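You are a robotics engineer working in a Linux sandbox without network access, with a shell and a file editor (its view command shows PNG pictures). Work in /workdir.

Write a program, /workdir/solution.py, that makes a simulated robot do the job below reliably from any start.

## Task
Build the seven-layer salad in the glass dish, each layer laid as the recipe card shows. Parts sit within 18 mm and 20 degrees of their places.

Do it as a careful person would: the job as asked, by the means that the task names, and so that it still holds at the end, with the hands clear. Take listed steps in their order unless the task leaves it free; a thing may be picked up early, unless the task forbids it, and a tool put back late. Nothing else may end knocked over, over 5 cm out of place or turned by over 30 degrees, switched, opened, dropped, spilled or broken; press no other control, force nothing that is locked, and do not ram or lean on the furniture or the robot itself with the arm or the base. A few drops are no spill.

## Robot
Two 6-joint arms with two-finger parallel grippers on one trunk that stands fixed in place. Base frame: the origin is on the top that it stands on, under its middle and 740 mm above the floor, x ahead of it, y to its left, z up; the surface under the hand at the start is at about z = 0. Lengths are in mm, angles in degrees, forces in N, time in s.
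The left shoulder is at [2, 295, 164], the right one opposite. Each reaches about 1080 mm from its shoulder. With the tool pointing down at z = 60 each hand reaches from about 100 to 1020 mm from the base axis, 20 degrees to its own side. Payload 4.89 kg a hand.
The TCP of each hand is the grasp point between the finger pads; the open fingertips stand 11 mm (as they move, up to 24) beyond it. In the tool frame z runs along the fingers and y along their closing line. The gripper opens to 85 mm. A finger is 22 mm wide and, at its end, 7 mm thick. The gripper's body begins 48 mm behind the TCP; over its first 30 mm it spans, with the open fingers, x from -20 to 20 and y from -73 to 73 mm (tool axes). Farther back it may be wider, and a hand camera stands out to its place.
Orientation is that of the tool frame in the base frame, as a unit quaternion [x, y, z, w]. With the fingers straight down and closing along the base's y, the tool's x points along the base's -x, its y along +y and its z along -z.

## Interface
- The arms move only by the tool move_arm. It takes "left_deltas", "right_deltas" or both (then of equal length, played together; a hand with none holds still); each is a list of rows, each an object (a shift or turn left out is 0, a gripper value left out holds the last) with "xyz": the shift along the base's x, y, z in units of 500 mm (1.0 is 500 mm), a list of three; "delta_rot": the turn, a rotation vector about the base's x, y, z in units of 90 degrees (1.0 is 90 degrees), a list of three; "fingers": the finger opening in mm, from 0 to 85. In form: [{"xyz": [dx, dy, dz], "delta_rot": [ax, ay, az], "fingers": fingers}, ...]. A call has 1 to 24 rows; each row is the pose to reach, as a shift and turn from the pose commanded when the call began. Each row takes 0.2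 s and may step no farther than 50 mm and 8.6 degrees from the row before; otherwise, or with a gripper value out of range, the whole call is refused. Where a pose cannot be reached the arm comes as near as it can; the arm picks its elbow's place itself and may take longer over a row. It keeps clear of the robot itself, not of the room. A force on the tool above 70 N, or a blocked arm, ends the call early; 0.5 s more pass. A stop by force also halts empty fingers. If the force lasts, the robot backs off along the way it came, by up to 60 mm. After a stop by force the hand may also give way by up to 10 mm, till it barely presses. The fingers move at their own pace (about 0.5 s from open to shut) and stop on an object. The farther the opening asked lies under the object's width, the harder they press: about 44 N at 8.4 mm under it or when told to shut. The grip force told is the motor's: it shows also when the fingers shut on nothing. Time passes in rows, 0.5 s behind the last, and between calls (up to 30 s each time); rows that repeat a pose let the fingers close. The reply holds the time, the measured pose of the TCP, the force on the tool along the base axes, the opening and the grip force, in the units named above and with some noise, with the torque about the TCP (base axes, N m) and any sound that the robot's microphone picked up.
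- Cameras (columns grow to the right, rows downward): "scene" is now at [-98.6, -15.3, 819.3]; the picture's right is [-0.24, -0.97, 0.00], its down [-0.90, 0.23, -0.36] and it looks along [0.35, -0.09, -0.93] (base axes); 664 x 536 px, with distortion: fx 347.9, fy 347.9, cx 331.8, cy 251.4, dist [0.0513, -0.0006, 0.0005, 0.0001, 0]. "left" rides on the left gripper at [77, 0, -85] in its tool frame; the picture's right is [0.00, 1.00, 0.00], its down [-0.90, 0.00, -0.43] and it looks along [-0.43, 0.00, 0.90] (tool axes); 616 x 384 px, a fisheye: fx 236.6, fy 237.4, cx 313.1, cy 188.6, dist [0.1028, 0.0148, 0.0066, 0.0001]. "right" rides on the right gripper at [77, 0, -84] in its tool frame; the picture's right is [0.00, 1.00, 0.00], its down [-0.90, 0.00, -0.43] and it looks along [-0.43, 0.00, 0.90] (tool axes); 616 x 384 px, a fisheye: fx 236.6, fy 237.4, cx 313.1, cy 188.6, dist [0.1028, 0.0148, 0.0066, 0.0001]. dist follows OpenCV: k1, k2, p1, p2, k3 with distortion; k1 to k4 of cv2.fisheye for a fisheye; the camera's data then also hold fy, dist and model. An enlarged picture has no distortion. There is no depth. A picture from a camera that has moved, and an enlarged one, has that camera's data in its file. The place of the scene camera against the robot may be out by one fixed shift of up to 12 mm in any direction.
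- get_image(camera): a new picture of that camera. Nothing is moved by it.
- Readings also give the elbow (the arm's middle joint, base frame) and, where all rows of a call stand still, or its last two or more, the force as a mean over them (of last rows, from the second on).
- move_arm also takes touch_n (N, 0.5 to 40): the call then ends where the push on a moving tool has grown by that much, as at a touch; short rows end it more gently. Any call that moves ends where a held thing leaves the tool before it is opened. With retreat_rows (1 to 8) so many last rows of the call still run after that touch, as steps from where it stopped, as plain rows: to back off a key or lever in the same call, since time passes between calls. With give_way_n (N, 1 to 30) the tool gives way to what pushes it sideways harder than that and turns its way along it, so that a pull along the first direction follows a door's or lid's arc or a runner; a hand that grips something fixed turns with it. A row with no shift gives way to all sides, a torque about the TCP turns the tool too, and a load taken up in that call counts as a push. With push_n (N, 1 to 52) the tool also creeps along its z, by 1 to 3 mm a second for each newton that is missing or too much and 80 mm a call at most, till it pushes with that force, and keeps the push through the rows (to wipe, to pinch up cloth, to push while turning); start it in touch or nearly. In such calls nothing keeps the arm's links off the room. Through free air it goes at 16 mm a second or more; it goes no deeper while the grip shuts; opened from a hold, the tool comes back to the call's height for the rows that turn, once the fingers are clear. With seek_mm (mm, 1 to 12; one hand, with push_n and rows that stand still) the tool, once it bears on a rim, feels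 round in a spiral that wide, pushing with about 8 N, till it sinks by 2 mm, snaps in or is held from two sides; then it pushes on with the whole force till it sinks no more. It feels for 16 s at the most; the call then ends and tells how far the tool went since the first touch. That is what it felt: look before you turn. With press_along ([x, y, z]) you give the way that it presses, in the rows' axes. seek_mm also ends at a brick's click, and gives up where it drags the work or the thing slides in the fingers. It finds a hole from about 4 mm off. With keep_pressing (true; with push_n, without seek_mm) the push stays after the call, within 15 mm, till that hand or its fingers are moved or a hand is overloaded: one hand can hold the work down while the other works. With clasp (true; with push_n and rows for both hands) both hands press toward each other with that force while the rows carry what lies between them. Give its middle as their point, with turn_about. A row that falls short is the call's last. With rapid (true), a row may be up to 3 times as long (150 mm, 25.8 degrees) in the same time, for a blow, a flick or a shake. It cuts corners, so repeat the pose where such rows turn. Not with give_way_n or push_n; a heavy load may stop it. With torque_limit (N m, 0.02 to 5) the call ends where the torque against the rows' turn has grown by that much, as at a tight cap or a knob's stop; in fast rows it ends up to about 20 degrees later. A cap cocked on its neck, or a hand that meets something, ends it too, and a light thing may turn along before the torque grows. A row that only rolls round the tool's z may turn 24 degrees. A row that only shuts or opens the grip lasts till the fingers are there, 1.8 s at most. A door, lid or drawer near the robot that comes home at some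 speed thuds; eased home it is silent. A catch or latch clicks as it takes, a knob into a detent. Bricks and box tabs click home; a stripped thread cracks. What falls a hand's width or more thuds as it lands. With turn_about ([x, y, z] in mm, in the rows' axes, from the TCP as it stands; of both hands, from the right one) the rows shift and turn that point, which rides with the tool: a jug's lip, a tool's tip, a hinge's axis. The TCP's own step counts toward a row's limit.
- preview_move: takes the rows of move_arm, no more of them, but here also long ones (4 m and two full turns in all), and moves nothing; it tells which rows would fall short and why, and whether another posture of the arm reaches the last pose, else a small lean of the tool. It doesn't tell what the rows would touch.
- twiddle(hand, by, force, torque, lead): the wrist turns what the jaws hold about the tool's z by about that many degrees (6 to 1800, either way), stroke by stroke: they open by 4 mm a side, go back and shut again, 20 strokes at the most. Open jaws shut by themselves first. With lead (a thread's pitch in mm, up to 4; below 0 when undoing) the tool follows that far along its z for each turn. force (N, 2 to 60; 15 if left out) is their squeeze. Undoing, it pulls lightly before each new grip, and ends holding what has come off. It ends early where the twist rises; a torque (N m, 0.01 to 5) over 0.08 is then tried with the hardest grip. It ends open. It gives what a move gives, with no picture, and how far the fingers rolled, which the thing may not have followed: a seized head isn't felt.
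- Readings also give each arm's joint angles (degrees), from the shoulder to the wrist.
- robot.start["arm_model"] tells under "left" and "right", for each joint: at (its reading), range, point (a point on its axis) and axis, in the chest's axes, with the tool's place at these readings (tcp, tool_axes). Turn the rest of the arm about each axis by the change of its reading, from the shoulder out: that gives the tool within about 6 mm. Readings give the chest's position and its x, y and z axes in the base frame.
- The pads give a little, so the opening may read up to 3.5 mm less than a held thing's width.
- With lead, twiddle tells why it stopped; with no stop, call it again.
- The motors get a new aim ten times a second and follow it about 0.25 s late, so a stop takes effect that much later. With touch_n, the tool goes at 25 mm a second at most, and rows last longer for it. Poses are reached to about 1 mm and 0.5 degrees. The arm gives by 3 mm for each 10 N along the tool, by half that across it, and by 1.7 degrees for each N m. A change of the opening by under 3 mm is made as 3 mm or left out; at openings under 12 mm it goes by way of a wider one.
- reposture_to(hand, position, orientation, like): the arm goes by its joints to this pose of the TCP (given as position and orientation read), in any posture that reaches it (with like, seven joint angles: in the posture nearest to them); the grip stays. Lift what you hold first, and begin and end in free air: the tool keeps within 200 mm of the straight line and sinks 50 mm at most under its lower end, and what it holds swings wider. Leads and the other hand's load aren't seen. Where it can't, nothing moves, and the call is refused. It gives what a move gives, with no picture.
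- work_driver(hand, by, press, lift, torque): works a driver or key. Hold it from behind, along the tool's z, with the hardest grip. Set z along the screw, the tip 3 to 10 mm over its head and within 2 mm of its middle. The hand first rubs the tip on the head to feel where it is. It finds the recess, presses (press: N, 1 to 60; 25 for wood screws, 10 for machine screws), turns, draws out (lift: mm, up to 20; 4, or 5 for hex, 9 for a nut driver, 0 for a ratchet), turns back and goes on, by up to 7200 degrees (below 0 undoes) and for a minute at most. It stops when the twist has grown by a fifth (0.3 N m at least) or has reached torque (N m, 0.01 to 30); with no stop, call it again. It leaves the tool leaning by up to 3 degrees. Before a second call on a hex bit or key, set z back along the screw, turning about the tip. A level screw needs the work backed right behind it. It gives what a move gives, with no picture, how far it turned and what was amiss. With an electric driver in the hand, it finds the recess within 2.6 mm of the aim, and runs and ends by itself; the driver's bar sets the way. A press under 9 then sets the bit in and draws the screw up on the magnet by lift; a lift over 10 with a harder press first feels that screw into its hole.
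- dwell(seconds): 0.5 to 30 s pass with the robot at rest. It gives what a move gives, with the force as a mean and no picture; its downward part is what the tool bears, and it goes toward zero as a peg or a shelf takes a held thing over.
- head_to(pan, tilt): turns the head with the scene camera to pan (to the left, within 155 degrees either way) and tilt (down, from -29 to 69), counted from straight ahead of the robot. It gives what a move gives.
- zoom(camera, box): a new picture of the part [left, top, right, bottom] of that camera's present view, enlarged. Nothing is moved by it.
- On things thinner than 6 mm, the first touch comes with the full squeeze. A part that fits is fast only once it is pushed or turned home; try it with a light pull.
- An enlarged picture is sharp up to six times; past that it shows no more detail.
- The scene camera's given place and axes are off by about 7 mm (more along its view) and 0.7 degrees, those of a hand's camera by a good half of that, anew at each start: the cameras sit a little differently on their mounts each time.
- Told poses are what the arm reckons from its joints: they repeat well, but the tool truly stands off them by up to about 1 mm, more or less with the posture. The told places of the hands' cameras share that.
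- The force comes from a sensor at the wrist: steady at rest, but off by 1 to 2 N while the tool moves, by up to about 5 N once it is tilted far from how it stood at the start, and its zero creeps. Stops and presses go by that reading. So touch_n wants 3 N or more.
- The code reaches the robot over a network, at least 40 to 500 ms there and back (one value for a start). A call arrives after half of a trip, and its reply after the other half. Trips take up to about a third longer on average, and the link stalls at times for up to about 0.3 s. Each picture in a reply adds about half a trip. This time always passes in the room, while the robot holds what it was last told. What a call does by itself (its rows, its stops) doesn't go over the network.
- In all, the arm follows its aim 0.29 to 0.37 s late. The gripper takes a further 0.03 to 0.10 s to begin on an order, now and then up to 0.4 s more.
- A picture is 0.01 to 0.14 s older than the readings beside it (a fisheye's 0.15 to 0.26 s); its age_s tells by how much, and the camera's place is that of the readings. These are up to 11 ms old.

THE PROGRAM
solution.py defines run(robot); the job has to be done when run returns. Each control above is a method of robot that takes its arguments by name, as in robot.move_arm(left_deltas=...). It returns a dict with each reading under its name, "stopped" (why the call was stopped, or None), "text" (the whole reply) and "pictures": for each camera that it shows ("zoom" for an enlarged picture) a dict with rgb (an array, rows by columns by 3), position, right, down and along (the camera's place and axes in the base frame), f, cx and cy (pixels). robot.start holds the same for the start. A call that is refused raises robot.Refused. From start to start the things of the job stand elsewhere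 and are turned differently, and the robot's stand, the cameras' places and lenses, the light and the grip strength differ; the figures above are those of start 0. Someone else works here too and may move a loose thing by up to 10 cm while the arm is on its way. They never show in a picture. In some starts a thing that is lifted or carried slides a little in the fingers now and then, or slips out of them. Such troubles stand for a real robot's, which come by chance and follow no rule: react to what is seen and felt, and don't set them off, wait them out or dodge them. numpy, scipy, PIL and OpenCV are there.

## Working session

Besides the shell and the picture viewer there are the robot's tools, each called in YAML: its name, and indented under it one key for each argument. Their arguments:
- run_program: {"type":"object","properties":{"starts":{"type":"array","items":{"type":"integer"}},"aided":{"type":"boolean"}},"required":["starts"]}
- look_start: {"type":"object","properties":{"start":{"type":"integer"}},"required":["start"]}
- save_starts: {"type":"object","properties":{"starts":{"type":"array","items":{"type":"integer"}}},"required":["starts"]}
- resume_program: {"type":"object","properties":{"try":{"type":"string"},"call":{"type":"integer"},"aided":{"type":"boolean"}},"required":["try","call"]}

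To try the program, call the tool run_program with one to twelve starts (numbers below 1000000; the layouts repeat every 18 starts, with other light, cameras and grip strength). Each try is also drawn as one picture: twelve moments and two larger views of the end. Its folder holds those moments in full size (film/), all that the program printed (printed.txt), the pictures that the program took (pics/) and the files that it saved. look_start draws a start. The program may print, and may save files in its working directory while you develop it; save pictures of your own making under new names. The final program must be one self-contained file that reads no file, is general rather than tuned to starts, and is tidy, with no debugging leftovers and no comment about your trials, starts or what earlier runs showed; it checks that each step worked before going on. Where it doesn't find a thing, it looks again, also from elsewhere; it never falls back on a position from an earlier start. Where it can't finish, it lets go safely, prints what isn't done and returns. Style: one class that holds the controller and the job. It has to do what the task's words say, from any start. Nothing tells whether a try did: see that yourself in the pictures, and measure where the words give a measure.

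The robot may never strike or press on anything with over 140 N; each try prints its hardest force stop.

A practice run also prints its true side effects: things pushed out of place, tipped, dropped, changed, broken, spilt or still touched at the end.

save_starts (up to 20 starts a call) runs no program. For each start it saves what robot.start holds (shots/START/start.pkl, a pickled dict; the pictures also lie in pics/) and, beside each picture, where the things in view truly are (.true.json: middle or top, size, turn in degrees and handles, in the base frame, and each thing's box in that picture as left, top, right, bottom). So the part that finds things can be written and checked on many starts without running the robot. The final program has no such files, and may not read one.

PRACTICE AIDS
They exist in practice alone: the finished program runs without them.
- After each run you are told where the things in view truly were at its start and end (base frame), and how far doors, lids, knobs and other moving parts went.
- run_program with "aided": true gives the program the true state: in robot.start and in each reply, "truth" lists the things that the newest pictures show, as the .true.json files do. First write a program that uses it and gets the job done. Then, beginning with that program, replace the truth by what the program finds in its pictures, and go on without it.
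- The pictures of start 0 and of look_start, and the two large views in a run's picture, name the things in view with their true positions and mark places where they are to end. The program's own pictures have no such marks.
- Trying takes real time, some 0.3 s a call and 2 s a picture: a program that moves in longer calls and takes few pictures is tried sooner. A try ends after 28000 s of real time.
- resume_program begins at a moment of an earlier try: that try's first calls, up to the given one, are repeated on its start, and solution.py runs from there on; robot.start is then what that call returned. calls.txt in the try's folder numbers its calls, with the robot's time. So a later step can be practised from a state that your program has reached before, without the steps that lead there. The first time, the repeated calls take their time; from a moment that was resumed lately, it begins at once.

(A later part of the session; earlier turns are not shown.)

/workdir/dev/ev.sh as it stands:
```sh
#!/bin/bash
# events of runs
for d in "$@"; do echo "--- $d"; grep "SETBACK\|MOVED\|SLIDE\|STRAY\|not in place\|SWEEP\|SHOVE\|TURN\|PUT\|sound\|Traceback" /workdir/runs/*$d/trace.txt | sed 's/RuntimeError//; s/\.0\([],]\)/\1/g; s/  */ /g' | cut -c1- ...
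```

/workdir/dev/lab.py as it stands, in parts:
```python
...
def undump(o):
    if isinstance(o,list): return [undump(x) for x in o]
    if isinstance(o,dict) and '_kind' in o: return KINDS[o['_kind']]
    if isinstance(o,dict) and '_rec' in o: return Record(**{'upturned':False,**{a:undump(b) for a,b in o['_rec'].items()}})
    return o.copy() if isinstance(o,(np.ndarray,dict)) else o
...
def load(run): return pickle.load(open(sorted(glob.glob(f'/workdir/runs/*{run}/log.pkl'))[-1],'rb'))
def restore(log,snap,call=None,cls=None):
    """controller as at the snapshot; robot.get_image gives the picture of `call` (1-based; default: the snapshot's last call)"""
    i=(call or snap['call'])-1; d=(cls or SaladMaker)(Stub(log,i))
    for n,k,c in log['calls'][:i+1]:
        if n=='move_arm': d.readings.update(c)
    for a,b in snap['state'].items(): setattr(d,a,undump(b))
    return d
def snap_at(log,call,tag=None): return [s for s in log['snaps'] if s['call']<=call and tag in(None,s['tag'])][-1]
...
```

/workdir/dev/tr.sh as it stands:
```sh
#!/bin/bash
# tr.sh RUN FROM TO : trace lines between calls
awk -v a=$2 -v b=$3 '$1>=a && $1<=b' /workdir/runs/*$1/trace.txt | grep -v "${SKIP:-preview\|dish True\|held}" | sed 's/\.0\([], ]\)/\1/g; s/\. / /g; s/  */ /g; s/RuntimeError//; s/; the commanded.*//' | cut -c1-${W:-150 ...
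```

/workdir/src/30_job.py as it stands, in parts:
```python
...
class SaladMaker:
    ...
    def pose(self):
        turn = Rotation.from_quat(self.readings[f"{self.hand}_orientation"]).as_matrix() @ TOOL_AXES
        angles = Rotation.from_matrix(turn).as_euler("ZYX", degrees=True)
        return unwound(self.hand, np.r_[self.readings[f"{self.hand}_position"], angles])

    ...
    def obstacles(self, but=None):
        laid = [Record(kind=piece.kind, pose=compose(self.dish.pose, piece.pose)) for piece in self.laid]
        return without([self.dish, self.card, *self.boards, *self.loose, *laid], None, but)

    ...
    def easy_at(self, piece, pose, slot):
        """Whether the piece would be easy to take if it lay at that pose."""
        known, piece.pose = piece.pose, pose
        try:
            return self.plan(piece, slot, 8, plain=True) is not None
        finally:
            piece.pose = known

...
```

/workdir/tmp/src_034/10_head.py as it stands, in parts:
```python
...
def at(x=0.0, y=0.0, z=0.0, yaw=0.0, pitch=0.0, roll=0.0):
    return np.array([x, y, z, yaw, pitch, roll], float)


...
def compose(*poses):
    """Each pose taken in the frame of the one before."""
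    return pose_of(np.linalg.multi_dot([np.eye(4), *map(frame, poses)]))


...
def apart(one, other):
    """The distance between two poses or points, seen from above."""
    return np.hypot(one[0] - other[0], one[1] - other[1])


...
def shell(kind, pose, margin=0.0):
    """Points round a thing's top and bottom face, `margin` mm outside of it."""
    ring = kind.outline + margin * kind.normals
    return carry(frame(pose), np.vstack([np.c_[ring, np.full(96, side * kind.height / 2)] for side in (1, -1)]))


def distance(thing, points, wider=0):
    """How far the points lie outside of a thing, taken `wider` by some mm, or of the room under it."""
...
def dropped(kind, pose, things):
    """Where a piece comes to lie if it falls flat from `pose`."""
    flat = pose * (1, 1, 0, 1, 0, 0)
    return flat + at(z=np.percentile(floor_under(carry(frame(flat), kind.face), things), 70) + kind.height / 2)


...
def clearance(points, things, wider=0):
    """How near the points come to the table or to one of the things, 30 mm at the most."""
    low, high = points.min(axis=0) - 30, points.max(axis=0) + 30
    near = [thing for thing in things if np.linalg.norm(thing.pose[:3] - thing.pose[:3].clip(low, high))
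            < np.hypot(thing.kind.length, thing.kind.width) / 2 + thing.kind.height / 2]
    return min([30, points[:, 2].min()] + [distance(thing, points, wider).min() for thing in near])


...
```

run_program:
  starts: [1142,1143,1144,1145,1146,1147,1148,1149,1150,1151,1152,1153]
  aided: true

```text
start 1142: the program ran to its end; ended at 565 s after 470 calls; force stops 0; side effects: none; picture: runs/043_start1142/film.png
truly, at the start (base frame, mm): glass dish middle [261.0, 15.0, 40.0], turned -160.0 degrees; iceberg slab middle [409.0, 354.0, 22.0], turned -108.0 degrees; cauliflower slice middle [421.0, 138.0, 18.0], turned 78.0 degrees; cauliflower slice middle [264.0, 154.0, 18.0], turned -97.0 degrees; onion slice middle [425.0, -132.0, 17.0], turned 32.0 degrees; onion slice middle [272.0, -112.0, 14.0], turned 93.0 degrees; celery stick middle [328.0, 318.0, 18.0], turned -91.0 degrees; celery stick middle [272.0, 419.0, 17.0], turned -80.0 degrees; pea pod middle [327.0, -196.0, 18.0], turned 55.0 degrees; pea pod middle [246.0, -300.0, 18.0], turned -88.0 degrees; pea pod middle [237.0, -369.0, 18.0], turned 111.0 degrees; cheddar slice middle [436.0, -323.0, 16.0], turned 28.0 degrees; bacon rasher middle [325.0, -305.0, 16.0], turned -89.0 degrees; bacon rasher middle [131.0, 202.0, 4.0], turned -150.0 degrees; recipe card middle [590.0, 39.0, 133.0], turned -93.0 degrees; prep board middle [319.0, -260.0, 6.0], turned -90.0 degrees
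truly, at the end (base frame, mm): glass dish middle [261.0, 15.0, 40.0], turned -160.0 degrees; iceberg slab middle [261.0, 14.0, 16.0], turned -160.0 degrees; cauliflower slice middle [296.0, 27.0, 32.0], turned 19.0 degrees; cauliflower slice middle [228.0, 2.0, 32.0], turned 18.0 degrees; onion slice middle [294.0, 27.0, 42.0], turned 51.0 degrees; onion slice middle [227.0, 4.0, 42.0], turned 84.0 degrees; celery stick middle [267.0, -2.0, 53.0], turned -160.0 degrees; celery stick middle [255.0, 31.0, 53.0], turned -161.0 degrees; pea pod middle [221.0, 1.0, 64.0], turned 20.0 degrees; pea pod middle [301.0, 28.0, 64.0], turned 20.0 degrees; pea pod middle [262.0, 15.0, 64.0], turned 20.0 degrees; cheddar slice middle [261.0, 16.0, 74.0], turned 20.0 degrees; bacon rasher middle [255.0, 32.0, 82.0], turned -160.0 degrees; bacon rasher middle [268.0, -2.0, 82.0], turned -160.0 degrees

start 1143: the program ran to its end; ended at 550 s after 455 calls; force stops 0; side effects: none; picture: runs/043_start1143/film.png
truly, at the start (base frame, mm): glass dish middle [200.0, 17.0, 40.0], turned -3.0 degrees; iceberg slab middle [386.0, 435.0, 22.0], turned 21.0 degrees; cauliflower slice middle [339.0, 280.0, 18.0], turned -114.0 degrees; cauliflower slice middle [395.0, 178.0, 15.0], turned -9.0 degrees; onion slice middle [305.0, -114.0, 17.0], turned 22.0 degrees; onion slice middle [211.0, -115.0, 17.0], turned 123.0 degrees; celery stick middle [278.0, 368.0, 18.0], turned -91.0 degrees; celery stick middle [223.0, 362.0, 18.0], turned -89.0 degrees; pea pod middle [199.0, -223.0, 18.0], turned -91.0 degrees; pea pod middle [203.0, -277.0, 18.0], turned -83.0 degrees; pea pod middle [212.0, -351.0, 18.0], turned 34.0 degrees; cheddar slice middle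 [387.0, -341.0, 16.0], turned 35.0 degrees; bacon rasher middle [282.0, -276.0, 16.0], turned -84.0 degrees; bacon rasher middle [5.0, 193.0, 4.0], turned -103.0 degrees; recipe card middle [558.0, 99.0, 133.0], turned -90.0 degrees; prep board middle [269.0, 320.0, 6.0], turned -90.0 degrees
truly, at the end (base frame, mm): glass dish middle [200.0, 17.0, 40.0], turned -3.0 degrees; iceberg slab middle [201.0, 18.0, 16.0], turned -4.0 degrees; cauliflower slice middle [166.0, 19.0, 32.0], turned -4.0 degrees; cauliflower slice middle [237.0, 16.0, 32.0], turned -6.0 degrees; onion slice middle [163.0, 19.0, 42.0], turned 18.0 degrees; onion slice middle [236.0, 15.0, 42.0], turned 79.0 degrees; celery stick middle [202.0, 35.0, 53.0], turned -3.0 degrees; celery stick middle [201.0, -1.0, 53.0], turned -4.0 degrees; pea pod middle [159.0, 19.0, 64.0], turned -4.0 degrees; pea pod middle [242.0, 14.0, 64.0], turned -4.0 degrees; pea pod middle [200.0, 18.0, 64.0], turned -3.0 degrees; cheddar slice middle [201.0, 18.0, 74.0], turned -3.0 degrees; bacon rasher middle [202.0, 34.0, 82.0], turned -3.0 degrees; bacon rasher middle [200.0, -1.0, 82.0], turned 176.0 degrees

start 1144: the program ran to its end; ended at 779 s after 523 calls; force stops 0; side effects: none; picture: runs/043_start1144/film.png
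truly, at the start (base frame, mm): glass dish middle [293.0, 21.0, 40.0], turned -92.0 degrees; iceberg slab middle [428.0, 328.0, 22.0], turned 175.0 degrees; cauliflower slice middle [386.0, 178.0, 18.0], turned -70.0 degrees; cauliflower slice middle [303.0, 184.0, 18.0], turned -86.0 degrees; onion slice middle [347.0, -177.0, 17.0], turned -4.0 degrees; onion slice middle [398.0, -256.0, 17.0], turned 23.0 degrees; celery stick middle [328.0, 318.0, 18.0], turned -91.0 degrees; celery stick middle [273.0, 312.0, 18.0], turned -89.0 degrees; pea pod middle [276.0, -187.0, 18.0], turned 5.0 degrees; pea pod middle [239.0, -295.0, 18.0], turned -87.0 degrees; pea pod middle [263.0, -363.0, 18.0], turned 173.0 degrees; cheddar slice middle [399.0, -395.0, 16.0], turned -67.0 degrees; bacon rasher middle [318.0, -299.0, 16.0], turned -88.0 degrees; bacon rasher middle [164.0, 134.0, 4.0], turned -100.0 degrees; recipe card middle [549.0, -62.0, 133.0], turned -89.0 degrees; prep board middle [312.0, -254.0, 6.0], turned -89.0 degrees
truly, at the end (base frame, mm): glass dish middle [293.0, 21.0, 40.0], turned -92.0 degrees; iceberg slab middle [294.0, 20.0, 16.0], turned 88.0 degrees; cauliflower slice middle [293.0, -20.0, 32.0], turned -93.0 degrees; cauliflower slice middle [295.0, 55.0, 32.0], turned -93.0 degrees; onion slice middle [295.0, 53.0, 42.0], turned -6.0 degrees; onion slice middle [294.0, -15.0, 42.0], turned 65.0 degrees; celery stick middle [275.0, 18.0, 53.0], turned -92.0 degrees; celery stick middle [311.0, 20.0, 53.0], turned -92.0 degrees; pea pod middle [295.0, 63.0, 64.0], turned -93.0 degrees; pea pod middle [291.0, -22.0, 64.0], turned -93.0 degrees; pea pod middle [295.0, 20.0, 64.0], turned -93.0 degrees; cheddar slice middle [214.0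, 68.0, 4.0], turned -92.0 degrees; bacon rasher middle [318.0, -299.0, 16.0], turned -88.0 degrees; bacon rasher middle [164.0, 134.0, 4.0], turned -100.0 degrees
Setback: the onion slipped out.
Setback: the cheddar slipped out.
Setback: the left hand has no free grip on the cheddar.
Setback: the left hand has no free grip on the cheddar.
Setback: the right hand has no free grip on the cheddar.
Setback: the right hand has no free grip on the cheddar.
Setback: the left hand has no free grip on the cheddar.
Setback: the left hand has no free grip on the cheddar.
Setback: the right hand has no free grip on the cheddar.
Setback: the right hand has no free grip on the cheddar.
Setback: the left hand has no free grip on the cheddar.
Setback: the left hand has no free grip on the cheddar.
Setback: the right hand has no free grip on the cheddar.
Setback: the right hand has no free grip on the cheddar.
Setback: the left hand has no free grip on the cheddar.
Setback: the left hand has no free grip on the cheddar.
Not done: the cheddar layer and those above it.

start 1145: the program ran to its end; ended at 639 s after 455 calls; force stops 0; side effects: none; picture: runs/043_start1145/film.png
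truly, at the start (base frame, mm): glass dish middle [251.0, -81.0, 40.0], turned -26.0 degrees; iceberg slab middle [438.0, 242.0, 22.0], turned -28.0 degrees; cauliflower slice middle [402.0, 107.0, 18.0], turned -20.0 degrees; cauliflower slice middle [267.0, 78.0, 18.0], turned -125.0 degrees; onion slice middle [366.0, -250.0, 17.0], turned -46.0 degrees; onion slice middle [227.0, -253.0, 17.0], turned 58.0 degrees; celery stick middle [328.0, 218.0, 18.0], turned -91.0 degrees; celery stick middle [235.0, 225.0, 18.0], turned -61.0 degrees; pea pod middle [244.0, -323.0, 18.0], turned -98.0 degrees; pea pod middle [328.0, -479.0, 18.0], turned 108.0 degrees; pea pod middle [253.0, -375.0, 18.0], turned -126.0 degrees; cheddar slice middle [396.0, -387.0, 16.0], turned -93.0 degrees; bacon rasher middle [322.0, -385.0, 16.0], turned -91.0 degrees; bacon rasher middle [146.0, 239.0, 4.0], turned -106.0 degrees; recipe card middle [595.0, -50.0, 133.0], turned -91.0 degrees; prep board middle [317.0, -339.0, 6.0], turned -92.0 degrees
truly, at the end (base frame, mm): glass dish middle [251.0, -81.0, 40.0], turned -26.0 degrees; iceberg slab middle [251.0, -81.0, 16.0], turned -26.0 degrees; cauliflower slice middle [286.0, -98.0, 32.0], turned -28.0 degrees; cauliflower slice middle [218.0, -65.0, 32.0], turned -27.0 degrees; onion slice middle [284.0, -97.0, 42.0], turned -72.0 degrees; onion slice middle [218.0, -66.0, 42.0], turned 32.0 degrees; celery stick middle [244.0, -98.0, 53.0], turned -26.0 degrees; celery stick middle [262.0, -66.0, 53.0], turned -26.0 degrees; pea pod middle [289.0, -99.0, 64.0], turned -25.0 degrees; pea pod middle [215.0, -62.0, 64.0], turned -26.0 degrees; pea pod middle [251.0, -81.0, 64.0], turned -26.0 degrees; cheddar slice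 middle [250.0, -81.0, 74.0], turned -25.0 degrees; bacon rasher middle [258.0, -65.0, 82.0], turned -26.0 degrees; bacon rasher middle [242.0, -97.0, 82.0], turned -26.0 degrees

start 1146: the program ran to its end; ended at 763 s after 471 calls; force stops 0; side effects: none; picture: runs/043_start1146/film.png
truly, at the start (base frame, mm): glass dish middle [251.0, -84.0, 40.0], turned 8.0 degrees; iceberg slab middle [431.0, 208.0, 22.0], turned 167.0 degrees; cauliflower slice middle [350.0, 75.0, 18.0], turned 86.0 degrees; cauliflower slice middle [255.0, 50.0, 18.0], turned 59.0 degrees; onion slice middle [432.0, -233.0, 17.0], turned 64.0 degrees; onion slice middle [300.0, -225.0, 17.0], turned -102.0 degrees; celery stick middle [320.0, 318.0, 17.0], turned 100.0 degrees; celery stick middle [273.0, 212.0, 18.0], turned -89.0 degrees; pea pod middle [246.0, -346.0, 18.0], turned -96.0 degrees; pea pod middle [246.0, -400.0, 18.0], turned -88.0 degrees; pea pod middle [322.0, -426.0, 18.0], turned 176.0 degrees; cheddar slice middle [442.0, -390.0, 15.0], turned -33.0 degrees; bacon rasher middle [337.0, -305.0, 16.0], turned -1.0 degrees; bacon rasher middle [91.0, 154.0, 4.0], turned 58.0 degrees; recipe card middle [586.0, -71.0, 133.0], turned -89.0 degrees; prep board middle [319.0, 170.0, 6.0], turned -90.0 degrees
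truly, at the end (base frame, mm): glass dish middle [251.0, -84.0, 40.0], turned 8.0 degrees; iceberg slab middle [252.0, -84.0, 16.0], turned -173.0 degrees; cauliflower slice middle [287.0, -79.0, 32.0], turned 7.0 degrees; onion slice middle [286.0, -79.0, 42.0], turned 73.0 degrees; onion slice middle [216.0, -89.0, 42.0], turned -94.0 degrees; celery stick middle [248.0, -68.0, 53.0], turned -172.0 degrees; celery stick middle [252.0, -104.0, 53.0], turned -172.0 degrees; pea pod middle [292.0, -79.0, 64.0], turned 8.0 degrees; pea pod middle [251.0, -84.0, 64.0], turned 8.0 degrees; pea pod middle [208.0, -88.0, 64.0], turned 8.0 degrees; cheddar slice middle [250.0, -83.0, 74.0], turned 8.0 degrees; bacon rasher middle [249.0, -66.0, 82.0], turned 8.0 degrees; bacon rasher middle [253.0, -102.0, 82.0], turned 8.0 degrees
Setback: the cauliflower is no longer where it was seen.

start 1147: the program ran to its end; ended at 716 s after 486 calls; force stops 0; side effects: none; picture: runs/043_start1147/film.png
truly, at the start (base frame, mm): glass dish middle [345.0, -66.0, 40.0], turned -88.0 degrees; iceberg slab middle [415.0, 312.0, 22.0], turned 9.0 degrees; cauliflower slice middle [404.0, 116.0, 18.0], turned 74.0 degrees; cauliflower slice middle [285.0, 124.0, 18.0], turned 9.0 degrees; onion slice middle [405.0, -234.0, 17.0], turned 174.0 degrees; onion slice middle [225.0, -276.0, 17.0], turned -21.0 degrees; celery stick middle [319.0, 242.0, 18.0], turned -85.0 degrees; celery stick middle [264.0, 231.0, 18.0], turned -83.0 degrees; pea pod middle [258.0, -367.0, 18.0], turned 38.0 degrees; pea pod middle [281.0, -524.0, 6.0], turned -85.0 degrees; pea pod middle [367.0, -499.0, 18.0], turned -97.0 degrees; cheddar slice middle [437.0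, -389.0, 16.0], turned -129.0 degrees; bacon rasher middle [325.0, -405.0, 16.0], turned -89.0 degrees; bacon rasher middle [170.0, 304.0, 13.0], turned -153.0 degrees; recipe card middle [565.0, -85.0, 133.0], turned -93.0 degrees; prep board middle [314.0, 193.0, 6.0], turned -84.0 degrees
truly, at the end (base frame, mm): glass dish middle [345.0, -66.0, 40.0], turned -88.0 degrees; iceberg slab middle [346.0, -66.0, 16.0], turned 92.0 degrees; cauliflower slice middle [347.0, -103.0, 32.0], turned -89.0 degrees; cauliflower slice middle [344.0, -31.0, 32.0], turned -88.0 degrees; onion slice middle [346.0, -103.0, 42.0], turned 176.0 degrees; onion slice middle [344.0, -31.0, 42.0], turned -19.0 degrees; celery stick middle [327.0, -67.0, 53.0], turned -88.0 degrees; celery stick middle [363.0, -65.0, 53.0], turned -88.0 degrees; pea pod middle [347.0, -109.0, 64.0], turned -89.0 degrees; pea pod middle [345.0, -66.0, 64.0], turned -89.0 degrees; pea pod middle [346.0, -24.0, 64.0], turned -89.0 degrees; cheddar slice middle [349.0, -68.0, 74.0], turned -89.0 degrees; bacon rasher middle [328.0, -66.0, 82.0], turned -89.0 degrees; bacon rasher middle [364.0, -66.0, 82.0], turned -89.0 degrees

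start 1148: the program ran to its end; ended at 849 s after 513 calls; force stops 0; side effects: none; picture: runs/043_start1148/film.png
truly, at the start (base frame, mm): glass dish middle [237.0, -38.0, 40.0], turned -86.0 degrees; iceberg slab middle [392.0, 275.0, 21.0], turned 26.0 degrees; cauliflower slice middle [335.0, 128.0, 18.0], turned -70.0 degrees; cauliflower slice middle [241.0, 135.0, 18.0], turned 48.0 degrees; onion slice middle [339.0, -187.0, 17.0], turned -163.0 degrees; onion slice middle [175.0, -216.0, 17.0], turned -177.0 degrees; celery stick middle [183.0, 304.0, 18.0], turned 91.0 degrees; celery stick middle [223.0, 262.0, 18.0], turned -89.0 degrees; pea pod middle [181.0, -284.0, 18.0], turned -75.0 degrees; pea pod middle [196.0, -350.0, 18.0], turned -88.0 degrees; pea pod middle [226.0, -432.0, 18.0], turned -167.0 degrees; cheddar slice middle [352.0, -313.0, 16.0], turned 72.0 degrees; bacon rasher middle [275.0, -355.0, 16.0], turned -89.0 degrees; bacon rasher middle [-33.0, 135.0, 4.0], turned 118.0 degrees; recipe card middle [519.0, -58.0, 133.0], turned -90.0 degrees; prep board middle [269.0, -310.0, 6.0], turned -90.0 degrees
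truly, at the end (base frame, mm): glass dish middle [237.0, -38.0, 40.0], turned -86.0 degrees; iceberg slab middle [237.0, -38.0, 16.0], turned 94.0 degrees; cauliflower slice middle [239.0, -75.0, 32.0], turned -87.0 degrees; cauliflower slice middle [235.0, -6.0, 32.0], turned -89.0 degrees; celery stick middle [255.0, -38.0, 53.0], turned 94.0 degrees; celery stick middle [220.0, -39.0, 53.0], turned -86.0 degrees; pea pod middle [235.0, 3.0, 64.0], turned -86.0 degrees; pea pod middle [241.0, -80.0, 64.0], turned -86.0 degrees; cheddar slice middle [236.0, -39.0, 74.0], turned 94.0 degrees; bacon rasher middle [255.0, -37.0, 82.0], turned -86.0 degrees; bacon rasher middle [219.0, -39.0, 82.0], turned 94.0 degrees

start 1149: the program ran to its end; ended at 661 s after 480 calls; force stops 0; side effects: none; picture: runs/043_start1149/film.png
truly, at the start (base frame, mm): glass dish middle [260.0, -48.0, 40.0], turned 0.0 degrees; iceberg slab middle [388.0, 312.0, 21.0], turned -12.0 degrees; cauliflower slice middle [301.0, 83.0, 18.0], turned 48.0 degrees; cauliflower slice middle [391.0, 192.0, 15.0], turned -129.0 degrees; onion slice middle [338.0, -193.0, 17.0], turned -116.0 degrees; onion slice middle [245.0, -239.0, 17.0], turned 9.0 degrees; celery stick middle [230.0, 348.0, 6.0], turned 1.0 degrees; celery stick middle [219.0, 233.0, 18.0], turned -89.0 degrees; pea pod middle [202.0, -310.0, 18.0], turned -90.0 degrees; pea pod middle [208.0, -364.0, 18.0], turned -82.0 degrees; pea pod middle [204.0, -429.0, 18.0], turned -50.0 degrees; cheddar slice middle [361.0, -353.0, 16.0], turned -85.0 degrees; bacon rasher middle [292.0, -429.0, 16.0], turned 104.0 degrees; bacon rasher middle [124.0, 245.0, 12.0], turned -18.0 degrees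; recipe card middle [547.0, -31.0, 133.0], turned -89.0 degrees; prep board middle [265.0, 191.0, 6.0], turned -90.0 degrees
truly, at the end (base frame, mm): glass dish middle [260.0, -48.0, 40.0], turned 0.0 degrees; iceberg slab middle [260.0, -48.0, 16.0], turned -1.0 degrees; cauliflower slice middle [224.0, -48.0, 32.0], turned -1.0 degrees; cauliflower slice middle [297.0, -48.0, 32.0], turned -1.0 degrees; onion slice middle [224.0, -48.0, 42.0], turned 9.0 degrees; celery stick middle [261.0, -30.0, 53.0], turned 0.0 degrees; celery stick middle [259.0, -67.0, 53.0], turned 0.0 degrees; pea pod middle [218.0, -48.0, 64.0], turned 0.0 degrees; pea pod middle [302.0, -49.0, 64.0], turned 0.0 degrees; pea pod middle [260.0, -48.0, 64.0], turned 0.0 degrees; cheddar slice middle [260.0, -49.0, 74.0], turned 0.0 degrees; bacon rasher middle [261.0, -31.0, 82.0], turned -180.0 degrees; bacon rasher middle [261.0, -66.0, 82.0], turned 0.0 degrees

start 1150: the program ran to its end; ended at 628 s after 515 calls; force stops 0; side effects: none; picture: runs/043_start1150/film.png
truly, at the start (base frame, mm): glass dish middle [236.0, -106.0, 40.0], turned -88.0 degrees; iceberg slab middle [401.0, 215.0, 22.0], turned -89.0 degrees; cauliflower slice middle [376.0, 45.0, 18.0], turned -169.0 degrees; cauliflower slice middle [267.0, 78.0, 18.0], turned -125.0 degrees; onion slice middle [356.0, -236.0, 17.0], turned 88.0 degrees; onion slice middle [275.0, -276.0, 17.0], turned 56.0 degrees; celery stick middle [328.0, 218.0, 18.0], turned -91.0 degrees; celery stick middle [273.0, 212.0, 18.0], turned -89.0 degrees; pea pod middle [260.0, -343.0, 18.0], turned 102.0 degrees; pea pod middle [323.0, -527.0, 6.0], turned 83.0 degrees; pea pod middle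 [226.0, -474.0, 18.0], turned 83.0 degrees; cheddar slice middle [441.0, -480.0, 15.0], turned 1.0 degrees; bacon rasher middle [325.0, -405.0, 16.0], turned -89.0 degrees; bacon rasher middle [120.0, 204.0, 4.0], turned 150.0 degrees; recipe card middle [566.0, -32.0, 133.0], turned -87.0 degrees; prep board middle [319.0, 170.0, 6.0], turned -90.0 degrees
truly, at the end (base frame, mm): glass dish middle [236.0, -106.0, 40.0], turned -88.0 degrees; iceberg slab middle [237.0, -105.0, 16.0], turned -89.0 degrees; cauliflower slice middle [237.0, -142.0, 32.0], turned -90.0 degrees; onion slice middle [234.0, -70.0, 42.0], turned 89.0 degrees; onion slice middle [236.0, -141.0, 42.0], turned 58.0 degrees; celery stick middle [218.0, -106.0, 53.0], turned -88.0 degrees; celery stick middle [254.0, -105.0, 53.0], turned -88.0 degrees; pea pod middle [239.0, -147.0, 64.0], turned -88.0 degrees; pea pod middle [234.0, -64.0, 64.0], turned -88.0 degrees; pea pod middle [236.0, -105.0, 64.0], turned -88.0 degrees; cheddar slice middle [236.0, -106.0, 74.0], turned -88.0 degrees; bacon rasher middle [253.0, -104.0, 82.0], turned -88.0 degrees; bacon rasher middle [218.0, -107.0, 82.0], turned 92.0 degrees
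Setback: the pea pod cannot be brought to the dish.

start 1151: the program ran to its end; ended at 976 s after 648 calls; force stops 0; side effects: none; picture: runs/043_start1151/film.png
truly, at the start (base frame, mm): glass dish middle [281.0, 115.0, 40.0], turned -90.0 degrees; iceberg slab middle [411.0, 480.0, 22.0], turned 64.0 degrees; cauliflower slice middle [354.0, 280.0, 18.0], turned -106.0 degrees; cauliflower slice middle [237.0, 289.0, 18.0], turned 164.0 degrees; onion slice middle [395.0, -91.0, 17.0], turned -95.0 degrees; onion slice middle [311.0, -97.0, 17.0], turned 63.0 degrees; celery stick middle [323.0, 418.0, 18.0], turned -88.0 degrees; celery stick middle [253.0, 409.0, 18.0], turned -91.0 degrees; pea pod middle [251.0, -157.0, 18.0], turned -101.0 degrees; pea pod middle [248.0, -297.0, 18.0], turned -37.0 degrees; pea pod middle [320.0, -15.0, 6.0], turned -94.0 degrees; cheddar slice middle [437.0, -236.0, 15.0], turned -13.0 degrees; bacon rasher middle [324.0, -223.0, 16.0], turned -94.0 degrees; bacon rasher middle [182.0, 474.0, 4.0], turned 94.0 degrees; recipe card middle [595.0, 89.0, 133.0], turned -90.0 degrees; prep board middle [317.0, 369.0, 6.0], turned -87.0 degrees
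truly, at the end (base frame, mm): glass dish middle [281.0, 115.0, 40.0], turned -90.0 degrees; iceberg slab middle [280.0, 114.0, 16.0], turned 90.0 degrees; cauliflower slice middle [280.0, 151.0, 32.0], turned -91.0 degrees; cauliflower slice middle [282.0, 79.0, 32.0], turned -92.0 degrees; onion slice middle [280.0, 79.0, 42.0], turned 63.0 degrees; celery stick middle [263.0, 115.0, 53.0], turned -90.0 degrees; celery stick middle [300.0, 114.0, 53.0], turned -90.0 degrees; pea pod middle [280.0, 73.0, 64.0], turned -90.0 degrees; pea pod middle [281.0, 115.0, 64.0], turned -90.0 degrees; pea pod middle [281.0, 156.0, 64.0], turned -90.0 degrees; cheddar slice middle [281.0, 115.0, 74.0], turned -90.0 degrees; bacon rasher middle [263.0, 115.0, 82.0], turned -90.0 degrees; bacon rasher middle [299.0, 114.0, 82.0], turned 90.0 degrees
Setback: the fingers missed the onion.
Setback: the cheddar slipped out.
Setback: the right hand has no free grip on the bacon.

start 1152: the program ran to its end; ended at 541 s after 456 calls; force stops 0; side effects: none; picture: runs/043_start1152/film.png
truly, at the start (base frame, mm): glass dish middle [295.0, -99.0, 40.0], turned 160.0 degrees; iceberg slab middle [421.0, 281.0, 22.0], turned -70.0 degrees; cauliflower slice middle [370.0, 52.0, 18.0], turned 67.0 degrees; cauliflower slice middle [271.0, 56.0, 18.0], turned -111.0 degrees; onion slice middle [422.0, -232.0, 17.0], turned 1.0 degrees; onion slice middle [261.0, -249.0, 17.0], turned 60.0 degrees; celery stick middle [315.0, 193.0, 18.0], turned -91.0 degrees; celery stick middle [274.0, 277.0, 18.0], turned -89.0 degrees; pea pod middle [401.0, -441.0, 18.0], turned 177.0 degrees; pea pod middle [236.0, -374.0, 18.0], turned -57.0 degrees; pea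 pod middle [244.0, -458.0, 18.0], turned -80.0 degrees; cheddar slice middle [416.0, -329.0, 16.0], turned 160.0 degrees; bacon rasher middle [323.0, -410.0, 16.0], turned -89.0 degrees; bacon rasher middle [167.0, 154.0, 12.0], turned -172.0 degrees; recipe card middle [587.0, -51.0, 133.0], turned -94.0 degrees; prep board middle [318.0, -365.0, 6.0], turned -90.0 degrees
truly, at the end (base frame, mm): glass dish middle [295.0, -99.0, 40.0], turned 160.0 degrees; iceberg slab middle [296.0, -99.0, 16.0], turned -20.0 degrees; onion slice middle [329.0, -111.0, 42.0], turned 11.0 degrees; onion slice middle [263.0, -86.0, 42.0], turned 40.0 degrees; celery stick middle [290.0, -116.0, 53.0], turned -19.0 degrees; celery stick middle [301.0, -83.0, 53.0], turned -20.0 degrees; pea pod middle [256.0, -85.0, 64.0], turned -20.0 degrees; pea pod middle [334.0, -115.0, 64.0], turned -20.0 degrees; pea pod middle [297.0, -100.0, 64.0], turned -19.0 degrees; cheddar slice middle [294.0, -102.0, 74.0], turned 160.0 degrees; bacon rasher middle [301.0, -82.0, 82.0], turned -20.0 degrees; bacon rasher middle [289.0, -117.0, 82.0], turned 160.0 degrees

start 1153: the program ran to its end; ended at 716 s after 460 calls; force stops 0; side effects: none; picture: runs/043_start1153/film.png
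truly, at the start (base frame, mm): glass dish middle [230.0, 125.0, 40.0], turned -29.0 degrees; iceberg slab middle [405.0, 488.0, 21.0], turned 85.0 degrees; cauliflower slice middle [368.0, 291.0, 18.0], turned -98.0 degrees; cauliflower slice middle [304.0, 387.0, 18.0], turned 90.0 degrees; onion slice middle [395.0, -123.0, 17.0], turned -36.0 degrees; onion slice middle [264.0, -47.0, 17.0], turned -106.0 degrees; celery stick middle [306.0, 507.0, 18.0], turned -84.0 degrees; celery stick middle [242.0, 453.0, 18.0], turned -84.0 degrees; pea pod middle [299.0, -116.0, 18.0], turned -73.0 degrees; pea pod middle [243.0, -146.0, 18.0], turned -179.0 degrees; pea pod middle [245.0, -248.0, 18.0], turned -80.0 degrees; cheddar slice middle [359.0, -227.0, 16.0], turned -171.0 degrees; bacon rasher middle [318.0, -303.0, 12.0], turned 172.0 degrees; bacon rasher middle [162.0, 287.0, 13.0], turned 5.0 degrees; recipe card middle [569.0, 130.0, 133.0], turned -96.0 degrees; prep board middle [318.0, -154.0, 6.0], turned -90.0 degrees
truly, at the end (base frame, mm): glass dish middle [230.0, 125.0, 40.0], turned -29.0 degrees; iceberg slab middle [230.0, 125.0, 16.0], turned 150.0 degrees; cauliflower slice middle [199.0, 144.0, 32.0], turned -31.0 degrees; cauliflower slice middle [262.0, 108.0, 32.0], turned -31.0 degrees; celery stick middle [219.0, 110.0, 53.0], turned -29.0 degrees; celery stick middle [238.0, 141.0, 53.0], turned -29.0 degrees; pea pod middle [193.0, 145.0, 64.0], turned -29.0 degrees; pea pod middle [267.0, 105.0, 64.0], turned -29.0 degrees; pea pod middle [229.0, 124.0, 64.0], turned -29.0 degrees; cheddar slice middle [229.0, 128.0, 74.0], turned 151.0 degrees; bacon rasher middle [220.0, 110.0, 82.0], turned 151.0 degrees; bacon rasher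 middle [238.0, 141.0, 82.0], turned -29.0 degrees
```

```bash
cd /workdir/dev && ./ev.sh 043_start1144 | head -14; W=170 ./tr.sh 043_start1144 385 440; cat lab.py; cat e_plan.py | head -40
```

```text
--- 043_start1144
 162 236 SLIDE onion slice [ -0.2 0.2 -18.3] -> [ -1. -0.2 -118.6] tilt 0 w 50.7 tcp [ 397.6 -254.9 135.6]
 165 238 SETBACK ('the onion slipped out')
 402 576 SLIDE cheddar slice [ 0.3 0.1 -21.2] -> [ 8. 1.5 -196.5] tilt 0 w 50.3 tcp [215.1 60.5 200.5]
 405 579 SETBACK ('the cheddar slipped out')
 418 596 SHOVE False cheddar [213.7 68.7 4. -91.8] by [0. 0. 0. 0.] ERR [-0.3 0.7 0. ] yaw 0.2 tilt 0/0
 418 596 SETBACK ('the left hand has no free grip on the cheddar')
 424 604 SHOVE False cheddar [213.8 68.7 4. -91.7] by [0. 0. 0. 0.] ERR [-0.2 0.7 0. ] yaw 0.3 tilt 0/0
 424 604 SETBACK ('the left hand has no free grip on the cheddar')
 434 623 SHOVE False cheddar [213.9 67.1 4. -92.6] by [0. 0. 0. 0.] ERR [-0.1 -0.9 0. ] yaw -0.6 tilt 0/0
 434 623 SETBACK ('the right hand has no free grip on the cheddar')
 440 631 SHOVE False cheddar [213.9 67.2 4. -92.5] by [0. 0. 0. 0.] ERR [-0.1 -0.8 -0. ] yaw -0.5 tilt 0/0
 440 631 SETBACK ('the right hand has no free grip on the cheddar')
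 450 651 SHOVE False cheddar [213.6 68.6 4. -91.7] by [0. 0. 0. 0.] ERR [-0.4 0.6 0. ] yaw 0.3 tilt 0/0
 390 558 inspect True at [ 398.6 -395.8 15.7 -67.5 10 4.1] ERR [-0.4 0.2 -0.3] yaw -0.5 tilt 11/10
 391 558 plan4 [ 398.6 -399.5 34.9 112.5 -10 -4.1] hold [ 0 -0 -19.5 -180 0 -0 ] open 76 0.1s
 396 567 fingers 76.0-> 76.5 0.1 [-0.4, 0.6, 0.1] z 35.3
 397 569 fingers 50.3-> 51.3 1.3 [-1, 0, 2.1] z 35.9
 402 576 SLIDE cheddar slice [ 0.3 0.1 -21.2] -> [ 8 1.5 -196.5] tilt 0 w 50.3 tcp [215.1 60.5 200.5]
 405 579 SETBACK ('the cheddar slipped out')
 412 592 == cheddar left [217.5 62.3 4 -92.8 0 0 ]
 418 596 inspect True at [213.7 68.7 4 -91.8 0 -0 ] ERR [-0.3 0.7 0 ] yaw 0.2 tilt 0/0
 418 596 plan4 none 0.7s
 418 596 SHOVE False cheddar [213.7 68.7 4 -91.8] by [0 0 0 0.] ERR [-0.3 0.7 0 ] yaw 0.2 tilt 0/0
 418 596 plan1.5 none 0.8s
 418 596 plan0 none 0.7s
 418 596 SETBACK ('the left hand has no free grip on the cheddar')
 418 596 == cheddar left [213.7 68.7 4 -91.8 0 -0 ]
 424 604 inspect True at [213.8 68.7 4 -91.7 0 -0 ] ERR [-0.2 0.7 0 ] yaw 0.3 tilt 0/0
 424 604 plan4 none 0.7s
 424 604 SHOVE False cheddar [213.8 68.7 4 -91.7] by [0 0 0 0.] ERR [-0.2 0.7 0 ] yaw 0.3 tilt 0/0
 424 604 plan1.5 none 0.7s
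 424 604 plan0 none 0.7s
 424 604 SETBACK ('the left hand has no free grip on the cheddar')
 428 618 == cheddar right [213.8 68.7 4 -91.7 0 -0 ]
 434 623 inspect True at [213.9 67.1 4 -92.6 0 -0 ] ERR [-0.1 -0.9 0 ] yaw -0.6 tilt 0/0
 434 623 plan4 none 0.7s
 434 623 SHOVE False cheddar [213.9 67.1 4 -92.6] by [0 0 0 0.] ERR [-0.1 -0.9 0 ] yaw -0.6 tilt 0/0
 434 623 plan1.5 none 0.6s
 434 623 plan0 none 0.7s
 434 623 SETBACK ('the right hand has no free grip on the cheddar')
 434 623 == cheddar right [213.9 67.1 4 -92.6 0 -0 ]
 440 631 inspect True at [213.9 67.2 4 -92.5 0 -0 ] ERR [-0.1 -0.8 -0 ] yaw -0.5 tilt 0/0
 440 631 plan4 none 0.7s
 440 631 SHOVE False cheddar [213.9 67.2 4 -92.5] by [0 0 0 0.] ERR [-0.1 -0.8 -0 ] yaw -0.5 tilt 0/0
 440 631 plan1.5 none 0.7s
 440 631 plan0 none 0.7s
 440 631 SETBACK ('the right hand has no free grip on the cheddar')
import sys,glob,pickle,time,os; sys.path.insert(0,'/workdir/dev'); from mont import *
exec(''.join(open(f).read() for f in sorted(glob.glob('/workdir/'+os.environ.get('SRC','src')+'/*.py')))+open('/workdir/dev/hook.py').read())
KINDS={k.name:k for k in (LETTUCE,CAULIFLOWER,ONION,CELERY,PEA,CHEDDAR,BACON,DISH,BOARD,CARD)}
def undump(o):
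    if isinstance(o,list): return [undump(x) for x in o]
    if isinstance(o,dict) and '_kind' in o: return KINDS[o['_kind']]
    if isinstance(o,dict) and '_rec' in o: return Record(**{'upturned':False,**{a:undump(b) for a,b in o['_rec'].items()}})
    return o.copy() if isinstance(o,(np.ndarray,dict)) else o
class Stub:
    Refused=ValueError
    def __init__(s,log,i): s.log=log; s.i=i; s.start=log['start']; s.truth=log['calls'][i][2].get('truth') or []
    def get_image(s,**k):
        c=dict(s.log['calls'][s.i][2]); c['pictures']={a:{**p,'rgb':cv2.imdecode(p['rgb'],1)} for a,p in c['pictures'].items()}; s.rgb=list(c['pictures'].values())[0]['rgb']; return c
    def preview_move(s,**k): return {'text':'every row is in reach'}
def load(run): return pickle.load(open(sorted(glob.glob(f'/workdir/runs/*{run}/log.pkl'))[-1],'rb'))
def restore(log,snap,call=None,cls=None):
    """controller as at the snapshot; robot.get_image gives the picture of `call` (1-based; default: the snapshot's last call)"""
    i=(call or snap['call'])-1; d=(cls or SaladMaker)(Stub(log,i))
    for n,k,c in log['calls'][:i+1]:
        if n=='move_arm': d.readings.update(c)
    for a,b in snap['state'].items(): setattr(d,a,undump(b))
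    return d
def snap_at(log,call,tag=None): return [s for s in log['snaps'] if s['call']<=call and tag in(None,s['tag'])][-1]
def truth(d,kind,near):
    T=[t for t in d.robot.truth if t['name']==NAMES[kind.name]]
    if not T: return None
    t=min(T,key=lambda t:np.linalg.norm(np.array(t['centre'])-near[:3])); p=at(*t['centre'],t['yaw']+(90 if kind is PEA else 0)); return p
def bright(rgb): return (255*(rgb/255)**.7).astype(np.uint8)
def draw(im,kind,pose,view,col=(255,0,255)):
    e=find_edges(kind,pose,view,3)
    for q,w,sh,m in zip(project(view,carry(frame(pose),e.points))[0],e.weight,e.shown,e.miss):
        if sh: cv2.circle(im,tuple((q*8).astype(int).tolist()),10,col if w>.5 and m<1.6 else (0,120,255),-1,cv2.LINE_AA,3)
    return im
from lab import *
log=load(sys.argv[1]); sn=snap_at(log,int(sys.argv[2]),'plan'); d=restore(log,sn); p=undump(sn['piece']); p=min(d.loose,key=lambda q:apart(q.pose,p.pose)); t0=time.time()
for i,g in zip(range(int(sys.argv[3]) if len(sys.argv)>3 else 4),d.grips(p)): print(g.taken,g.pose,g.opening,[x[2].round(0) for x in d.placings(g,sn['slot'])],f'{time.time()-t0:.1f}s')
```

View /workdir/runs/043_start1144/film.png

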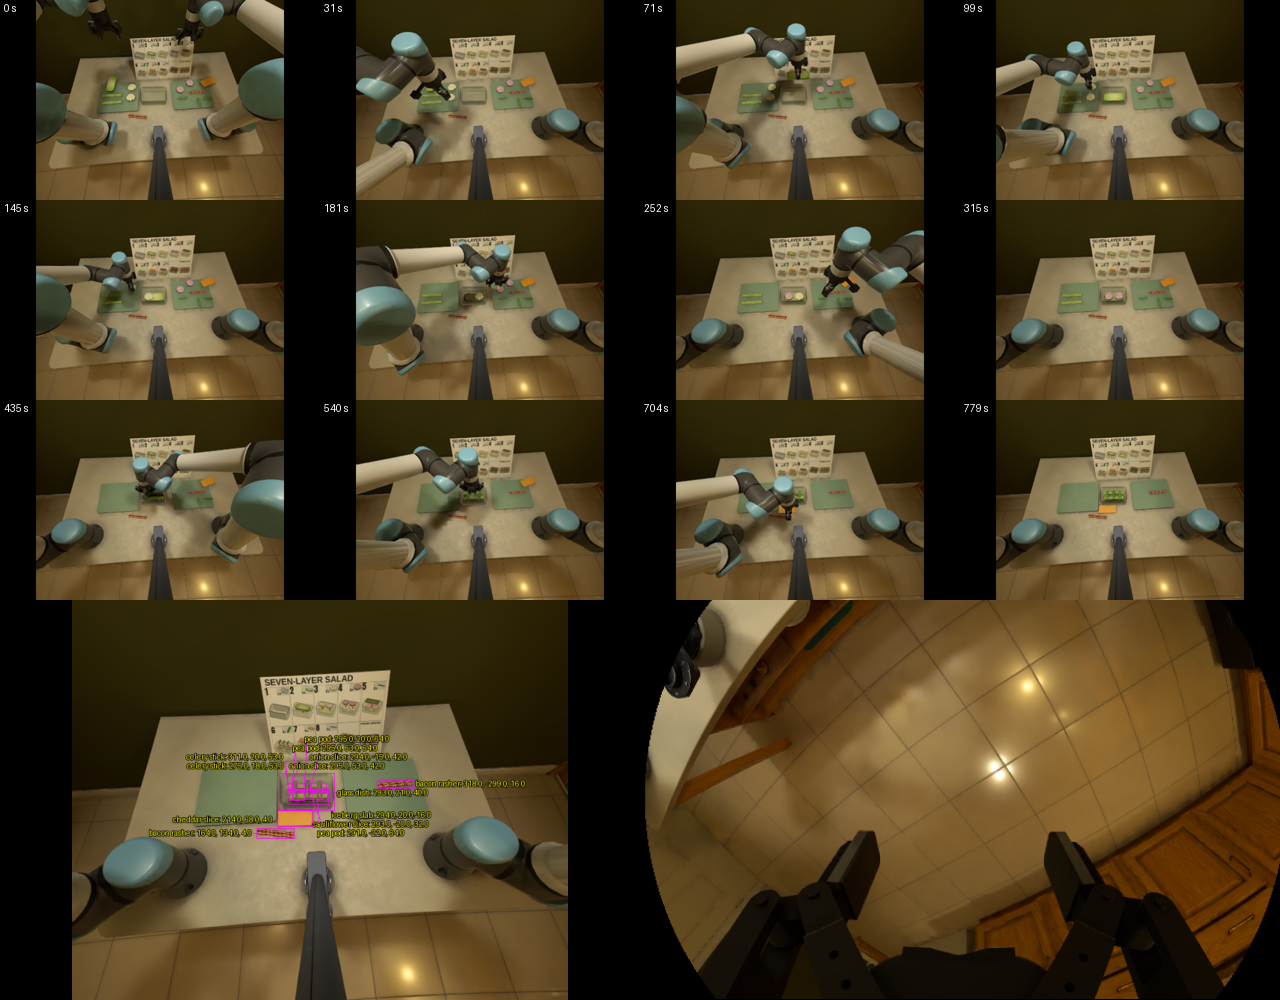

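```bash
cd /workdir && for f in runs/0[2-4]*/printed.txt; do s=$(grep -o "the [a-z ]* slipped" $f | sed 's/the //; s/ slipped//' | tr '\n' ','); [ -n "$s" ] && echo "$(basename $(dirname $f)) $s"; done; ls -d runs/0[2-4]* | wc -l; cat dev/e_slip.py; cat dev/x_squeeze.py | head -40
```

```text
020_start1034 celery,
020_start1035 celery,
020_start1037 onion,cheddar,cheddar,cheddar,
020_start1040 cheddar,
020_start1043 lettuce,
024_start1046 cheddar,
024_start1047 cheddar,
024_start1048 celery,
024_start1049 cauliflower,
024_start1050 cheddar,cheddar,
024_start1053 lettuce,onion,
025_start1048 celery,
028_start1055 celery,pea pod,
028_start1062 onion,cheddar,
028_start1063 lettuce,
028_start1067 cheddar,
029_start1048 celery,
030_start1069 bacon,
030_start1071 onion,
030_start1077 lettuce,
032_start1080 onion,
032_start1084 cheddar,
033_start1088 lettuce,pea pod,
033_start1092 cheddar,
033_start1096 onion,
034_start1122 cheddar,cheddar,
035_start1126 onion,celery,
041_start5043 lettuce,onion,
042_start1130 celery,
043_start1144 onion,cheddar,
043_start1151 cheddar,
131
from lab import *
import re
for f in sorted(glob.glob('/workdir/runs/*/trace.txt')):
    L=open(f).read().split('\n')
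    for i,l in enumerate(L):
        m=re.search(r"the ([a-z ]+) slipped out",l)
        if not m or 'SETBACK' not in l: continue
        call=int(l.split()[0]); t=int(l.split()[1])
        g=[x for x in L[:i] if ' fingers ' in x]
        tg=(call-int(g[-1].split()[0]),t-int(g[-1].split()[1])) if g else None
        nxt=[x for x in L[i+1:i+8] if 'STRAY' in x or ' laid ' in x or 'inspect ' in x]
        print(f.split('/')[-2],call,m[1],tg,re.sub(r'\s+',' ',nxt[0])[:110] if nxt else '')

def run(robot):
    spy=Spy(robot); d=spy.d=Dev(spy); spy.inhand=None; d.snaps=[]
    x=[t for t in robot.start['truth'] if t['name']=='glass dish'][0]['centre'][0]
    mode=int(np.argmin(np.abs(np.array([174,292,295,259])-x)))
    seq={CHEDDAR.name:[[62,59,56,53,50],[62,59,56,53,50,47,44],[62,59,56,53,50,47,44,41,38,35],[51]][mode],
         BACON.name:[[26,23,20,17],[26,23,20,17,14],[26,23,20,17,14,11,8,5],[11.5]][mode]}
    d.clear_table(); d.survey(); print('mode',mode)
    for kind,slots in RECIPE[-2:]:
        hand,p=min(product(SIDES,[p for p in d.loose if p.kind is kind]),key=lambda c:d.hand_cost(*c)+20*tilt_of(c[1].pose)+20*abs(c[1].pose[2]-16))
        d.use(hand); d.inspect(p); g,way=d.plan(p,slots[0]); d.move(*way,fingers=float(g.opening)); d.move(g.taken+at(z=0.7),step=5,feel=True)
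        out=[]
        for o in seq[kind.name]:
            d.set_fingers(o); r=robot.dwell(seconds=0.5); out.append(f"{o}:{d.opening()}/{r[hand+'_width']}/{r[hand+'_finger_force']}")
        print(kind.name,*out); v=d.look()
        try:
            d.move(d.pose()+at(z=15),step=8); d.move(d.pose()+at(z=90),step=30); d.look(); P=d.pose(); d.move(P+at(y=100,yaw=40),P); d.look()
            print('  carried',d.opening(),d.readings[hand+'_finger_force'],d.readings[hand+'_contact_force'],[(t['centre'],t['tilt']) for t in spy.truth if t['name']==NAMES[kind.name]])
        except RuntimeError as e: print(e)
        d.move(g.taken+at(z=2),step=5,feel=True); d.set_fingers(g.opening); d.move(d.pose()+at(z=100)); d.look()
    d.park()
```

```bash
cd /workdir/dev && cat > /tmp/q.py <<'E'
import sys; sys.path.insert(0,'/workdir/dev')
from lab import *
log=load('043_start1144'); sn=snap_at(log,418,'plan'); d=restore(log,sn); p=undump(sn['piece']); piece=min(d.loose,key=lambda q:apart(q.pose,p.pose)); slot=sn['slot']
self=d
kind, things, place = piece.kind, self.obstacles(but=piece), compose(self.dish.pose, slot)
body = shell(kind, piece.pose) + (0, 0, 2)
for t in things: print(t.kind.name,t.pose,round(clearance(body,[t]),1), distance(t,body).min().round(1))
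needed = min(clearance(body, things), 1.5) - 0.5
print(needed)
for length, angle in product((15, 28, 45, 80, 130), np.radians(piece.pose[3] + np.arange(90, 450, 30))):
    shift = at(length * np.cos(angle), length * np.sin(angle))
    goal = dropped(kind, piece.pose + shift, things)
    on_table = (apart(goal, place) < apart(piece.pose, place) or any(distance(board, goal[None, :3])[0] < 110 for board in self.boards))
    swept = np.vstack([body + share * shift[:3] for share in np.linspace(0.1, 1, 10)])
    if clearance(swept, things)>needed-3: print(length,round(np.degrees(angle)),goal[:3],on_table,round(clearance(swept, things),1),self.easy_at(piece, goal, slot))
E
python3 /tmp/q.py
```

```text
dish [293.3  21.1  40.  -92.6   0.    0. ] 2.0 2.5
card [528.9 -58.6 133.    1.3 -61.3   0. ] 2.0 191.8
board [317.4 271.2   6.  -89.4   0.    0. ] 1.5 1.5
board [ 313.2 -254.7    6.   -89.5    0.     0. ] 2.0 123.2
bacon [163.4 133.6   4.   80.    0.   -0. ] 2.0 14.5
bacon [ 318.6 -298.5   16.   -88.3    0.    -0. ] 2.0 254.7
lettuce [293.6  21.2  16.  -92.3   0.    0. ] 2.0 24.7
cauliflower [294.8  59.4  32.  -92.3   0.    0. ] 2.0 26.0
cauliflower [292.3 -15.7  32.  -93.3   0.    0. ] 2.0 29.2
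onion [294.1  52.9  42.5 177.1   0.    0. ] 2.0 24.3
onion [292.4 -15.6  42.5 177.9   0.    0. ] 2.0 29.5
celery [275.3  19.   53.  -91.9   0.    0. ] 2.0 24.9
celery [310.5  19.5  53.  -92.9   0.    0. ] 2.0 59.8
pea pod [294.8  64.1  64.5  -2.4   0.    0. ] 2.0 18.2
pea pod [291.6 -21.3  64.5  -2.    0.    0. ] 2.0 30.6
pea pod [295.   21.   64.5  -2.6   0.    0. ] 2.0 19.8
0.9896759262760497
15 178 [198.7  69.2   4. ] True -0.3 False
15 208 [200.5  61.6   4. ] True 2.0 False
15 238 [205.8  55.9   4. ] True 2.0 False
15 268 [213.3  53.7   4. ] True 2.0 False
28 238 [199.   44.9   4. ] True 2.0 False
28 268 [212.8  40.7   4. ] True 2.0 False
45 268 [212.3  23.7   4. ] True 1.9 False
80 268 [211.2 -11.3   4. ] True 1.7 False
```

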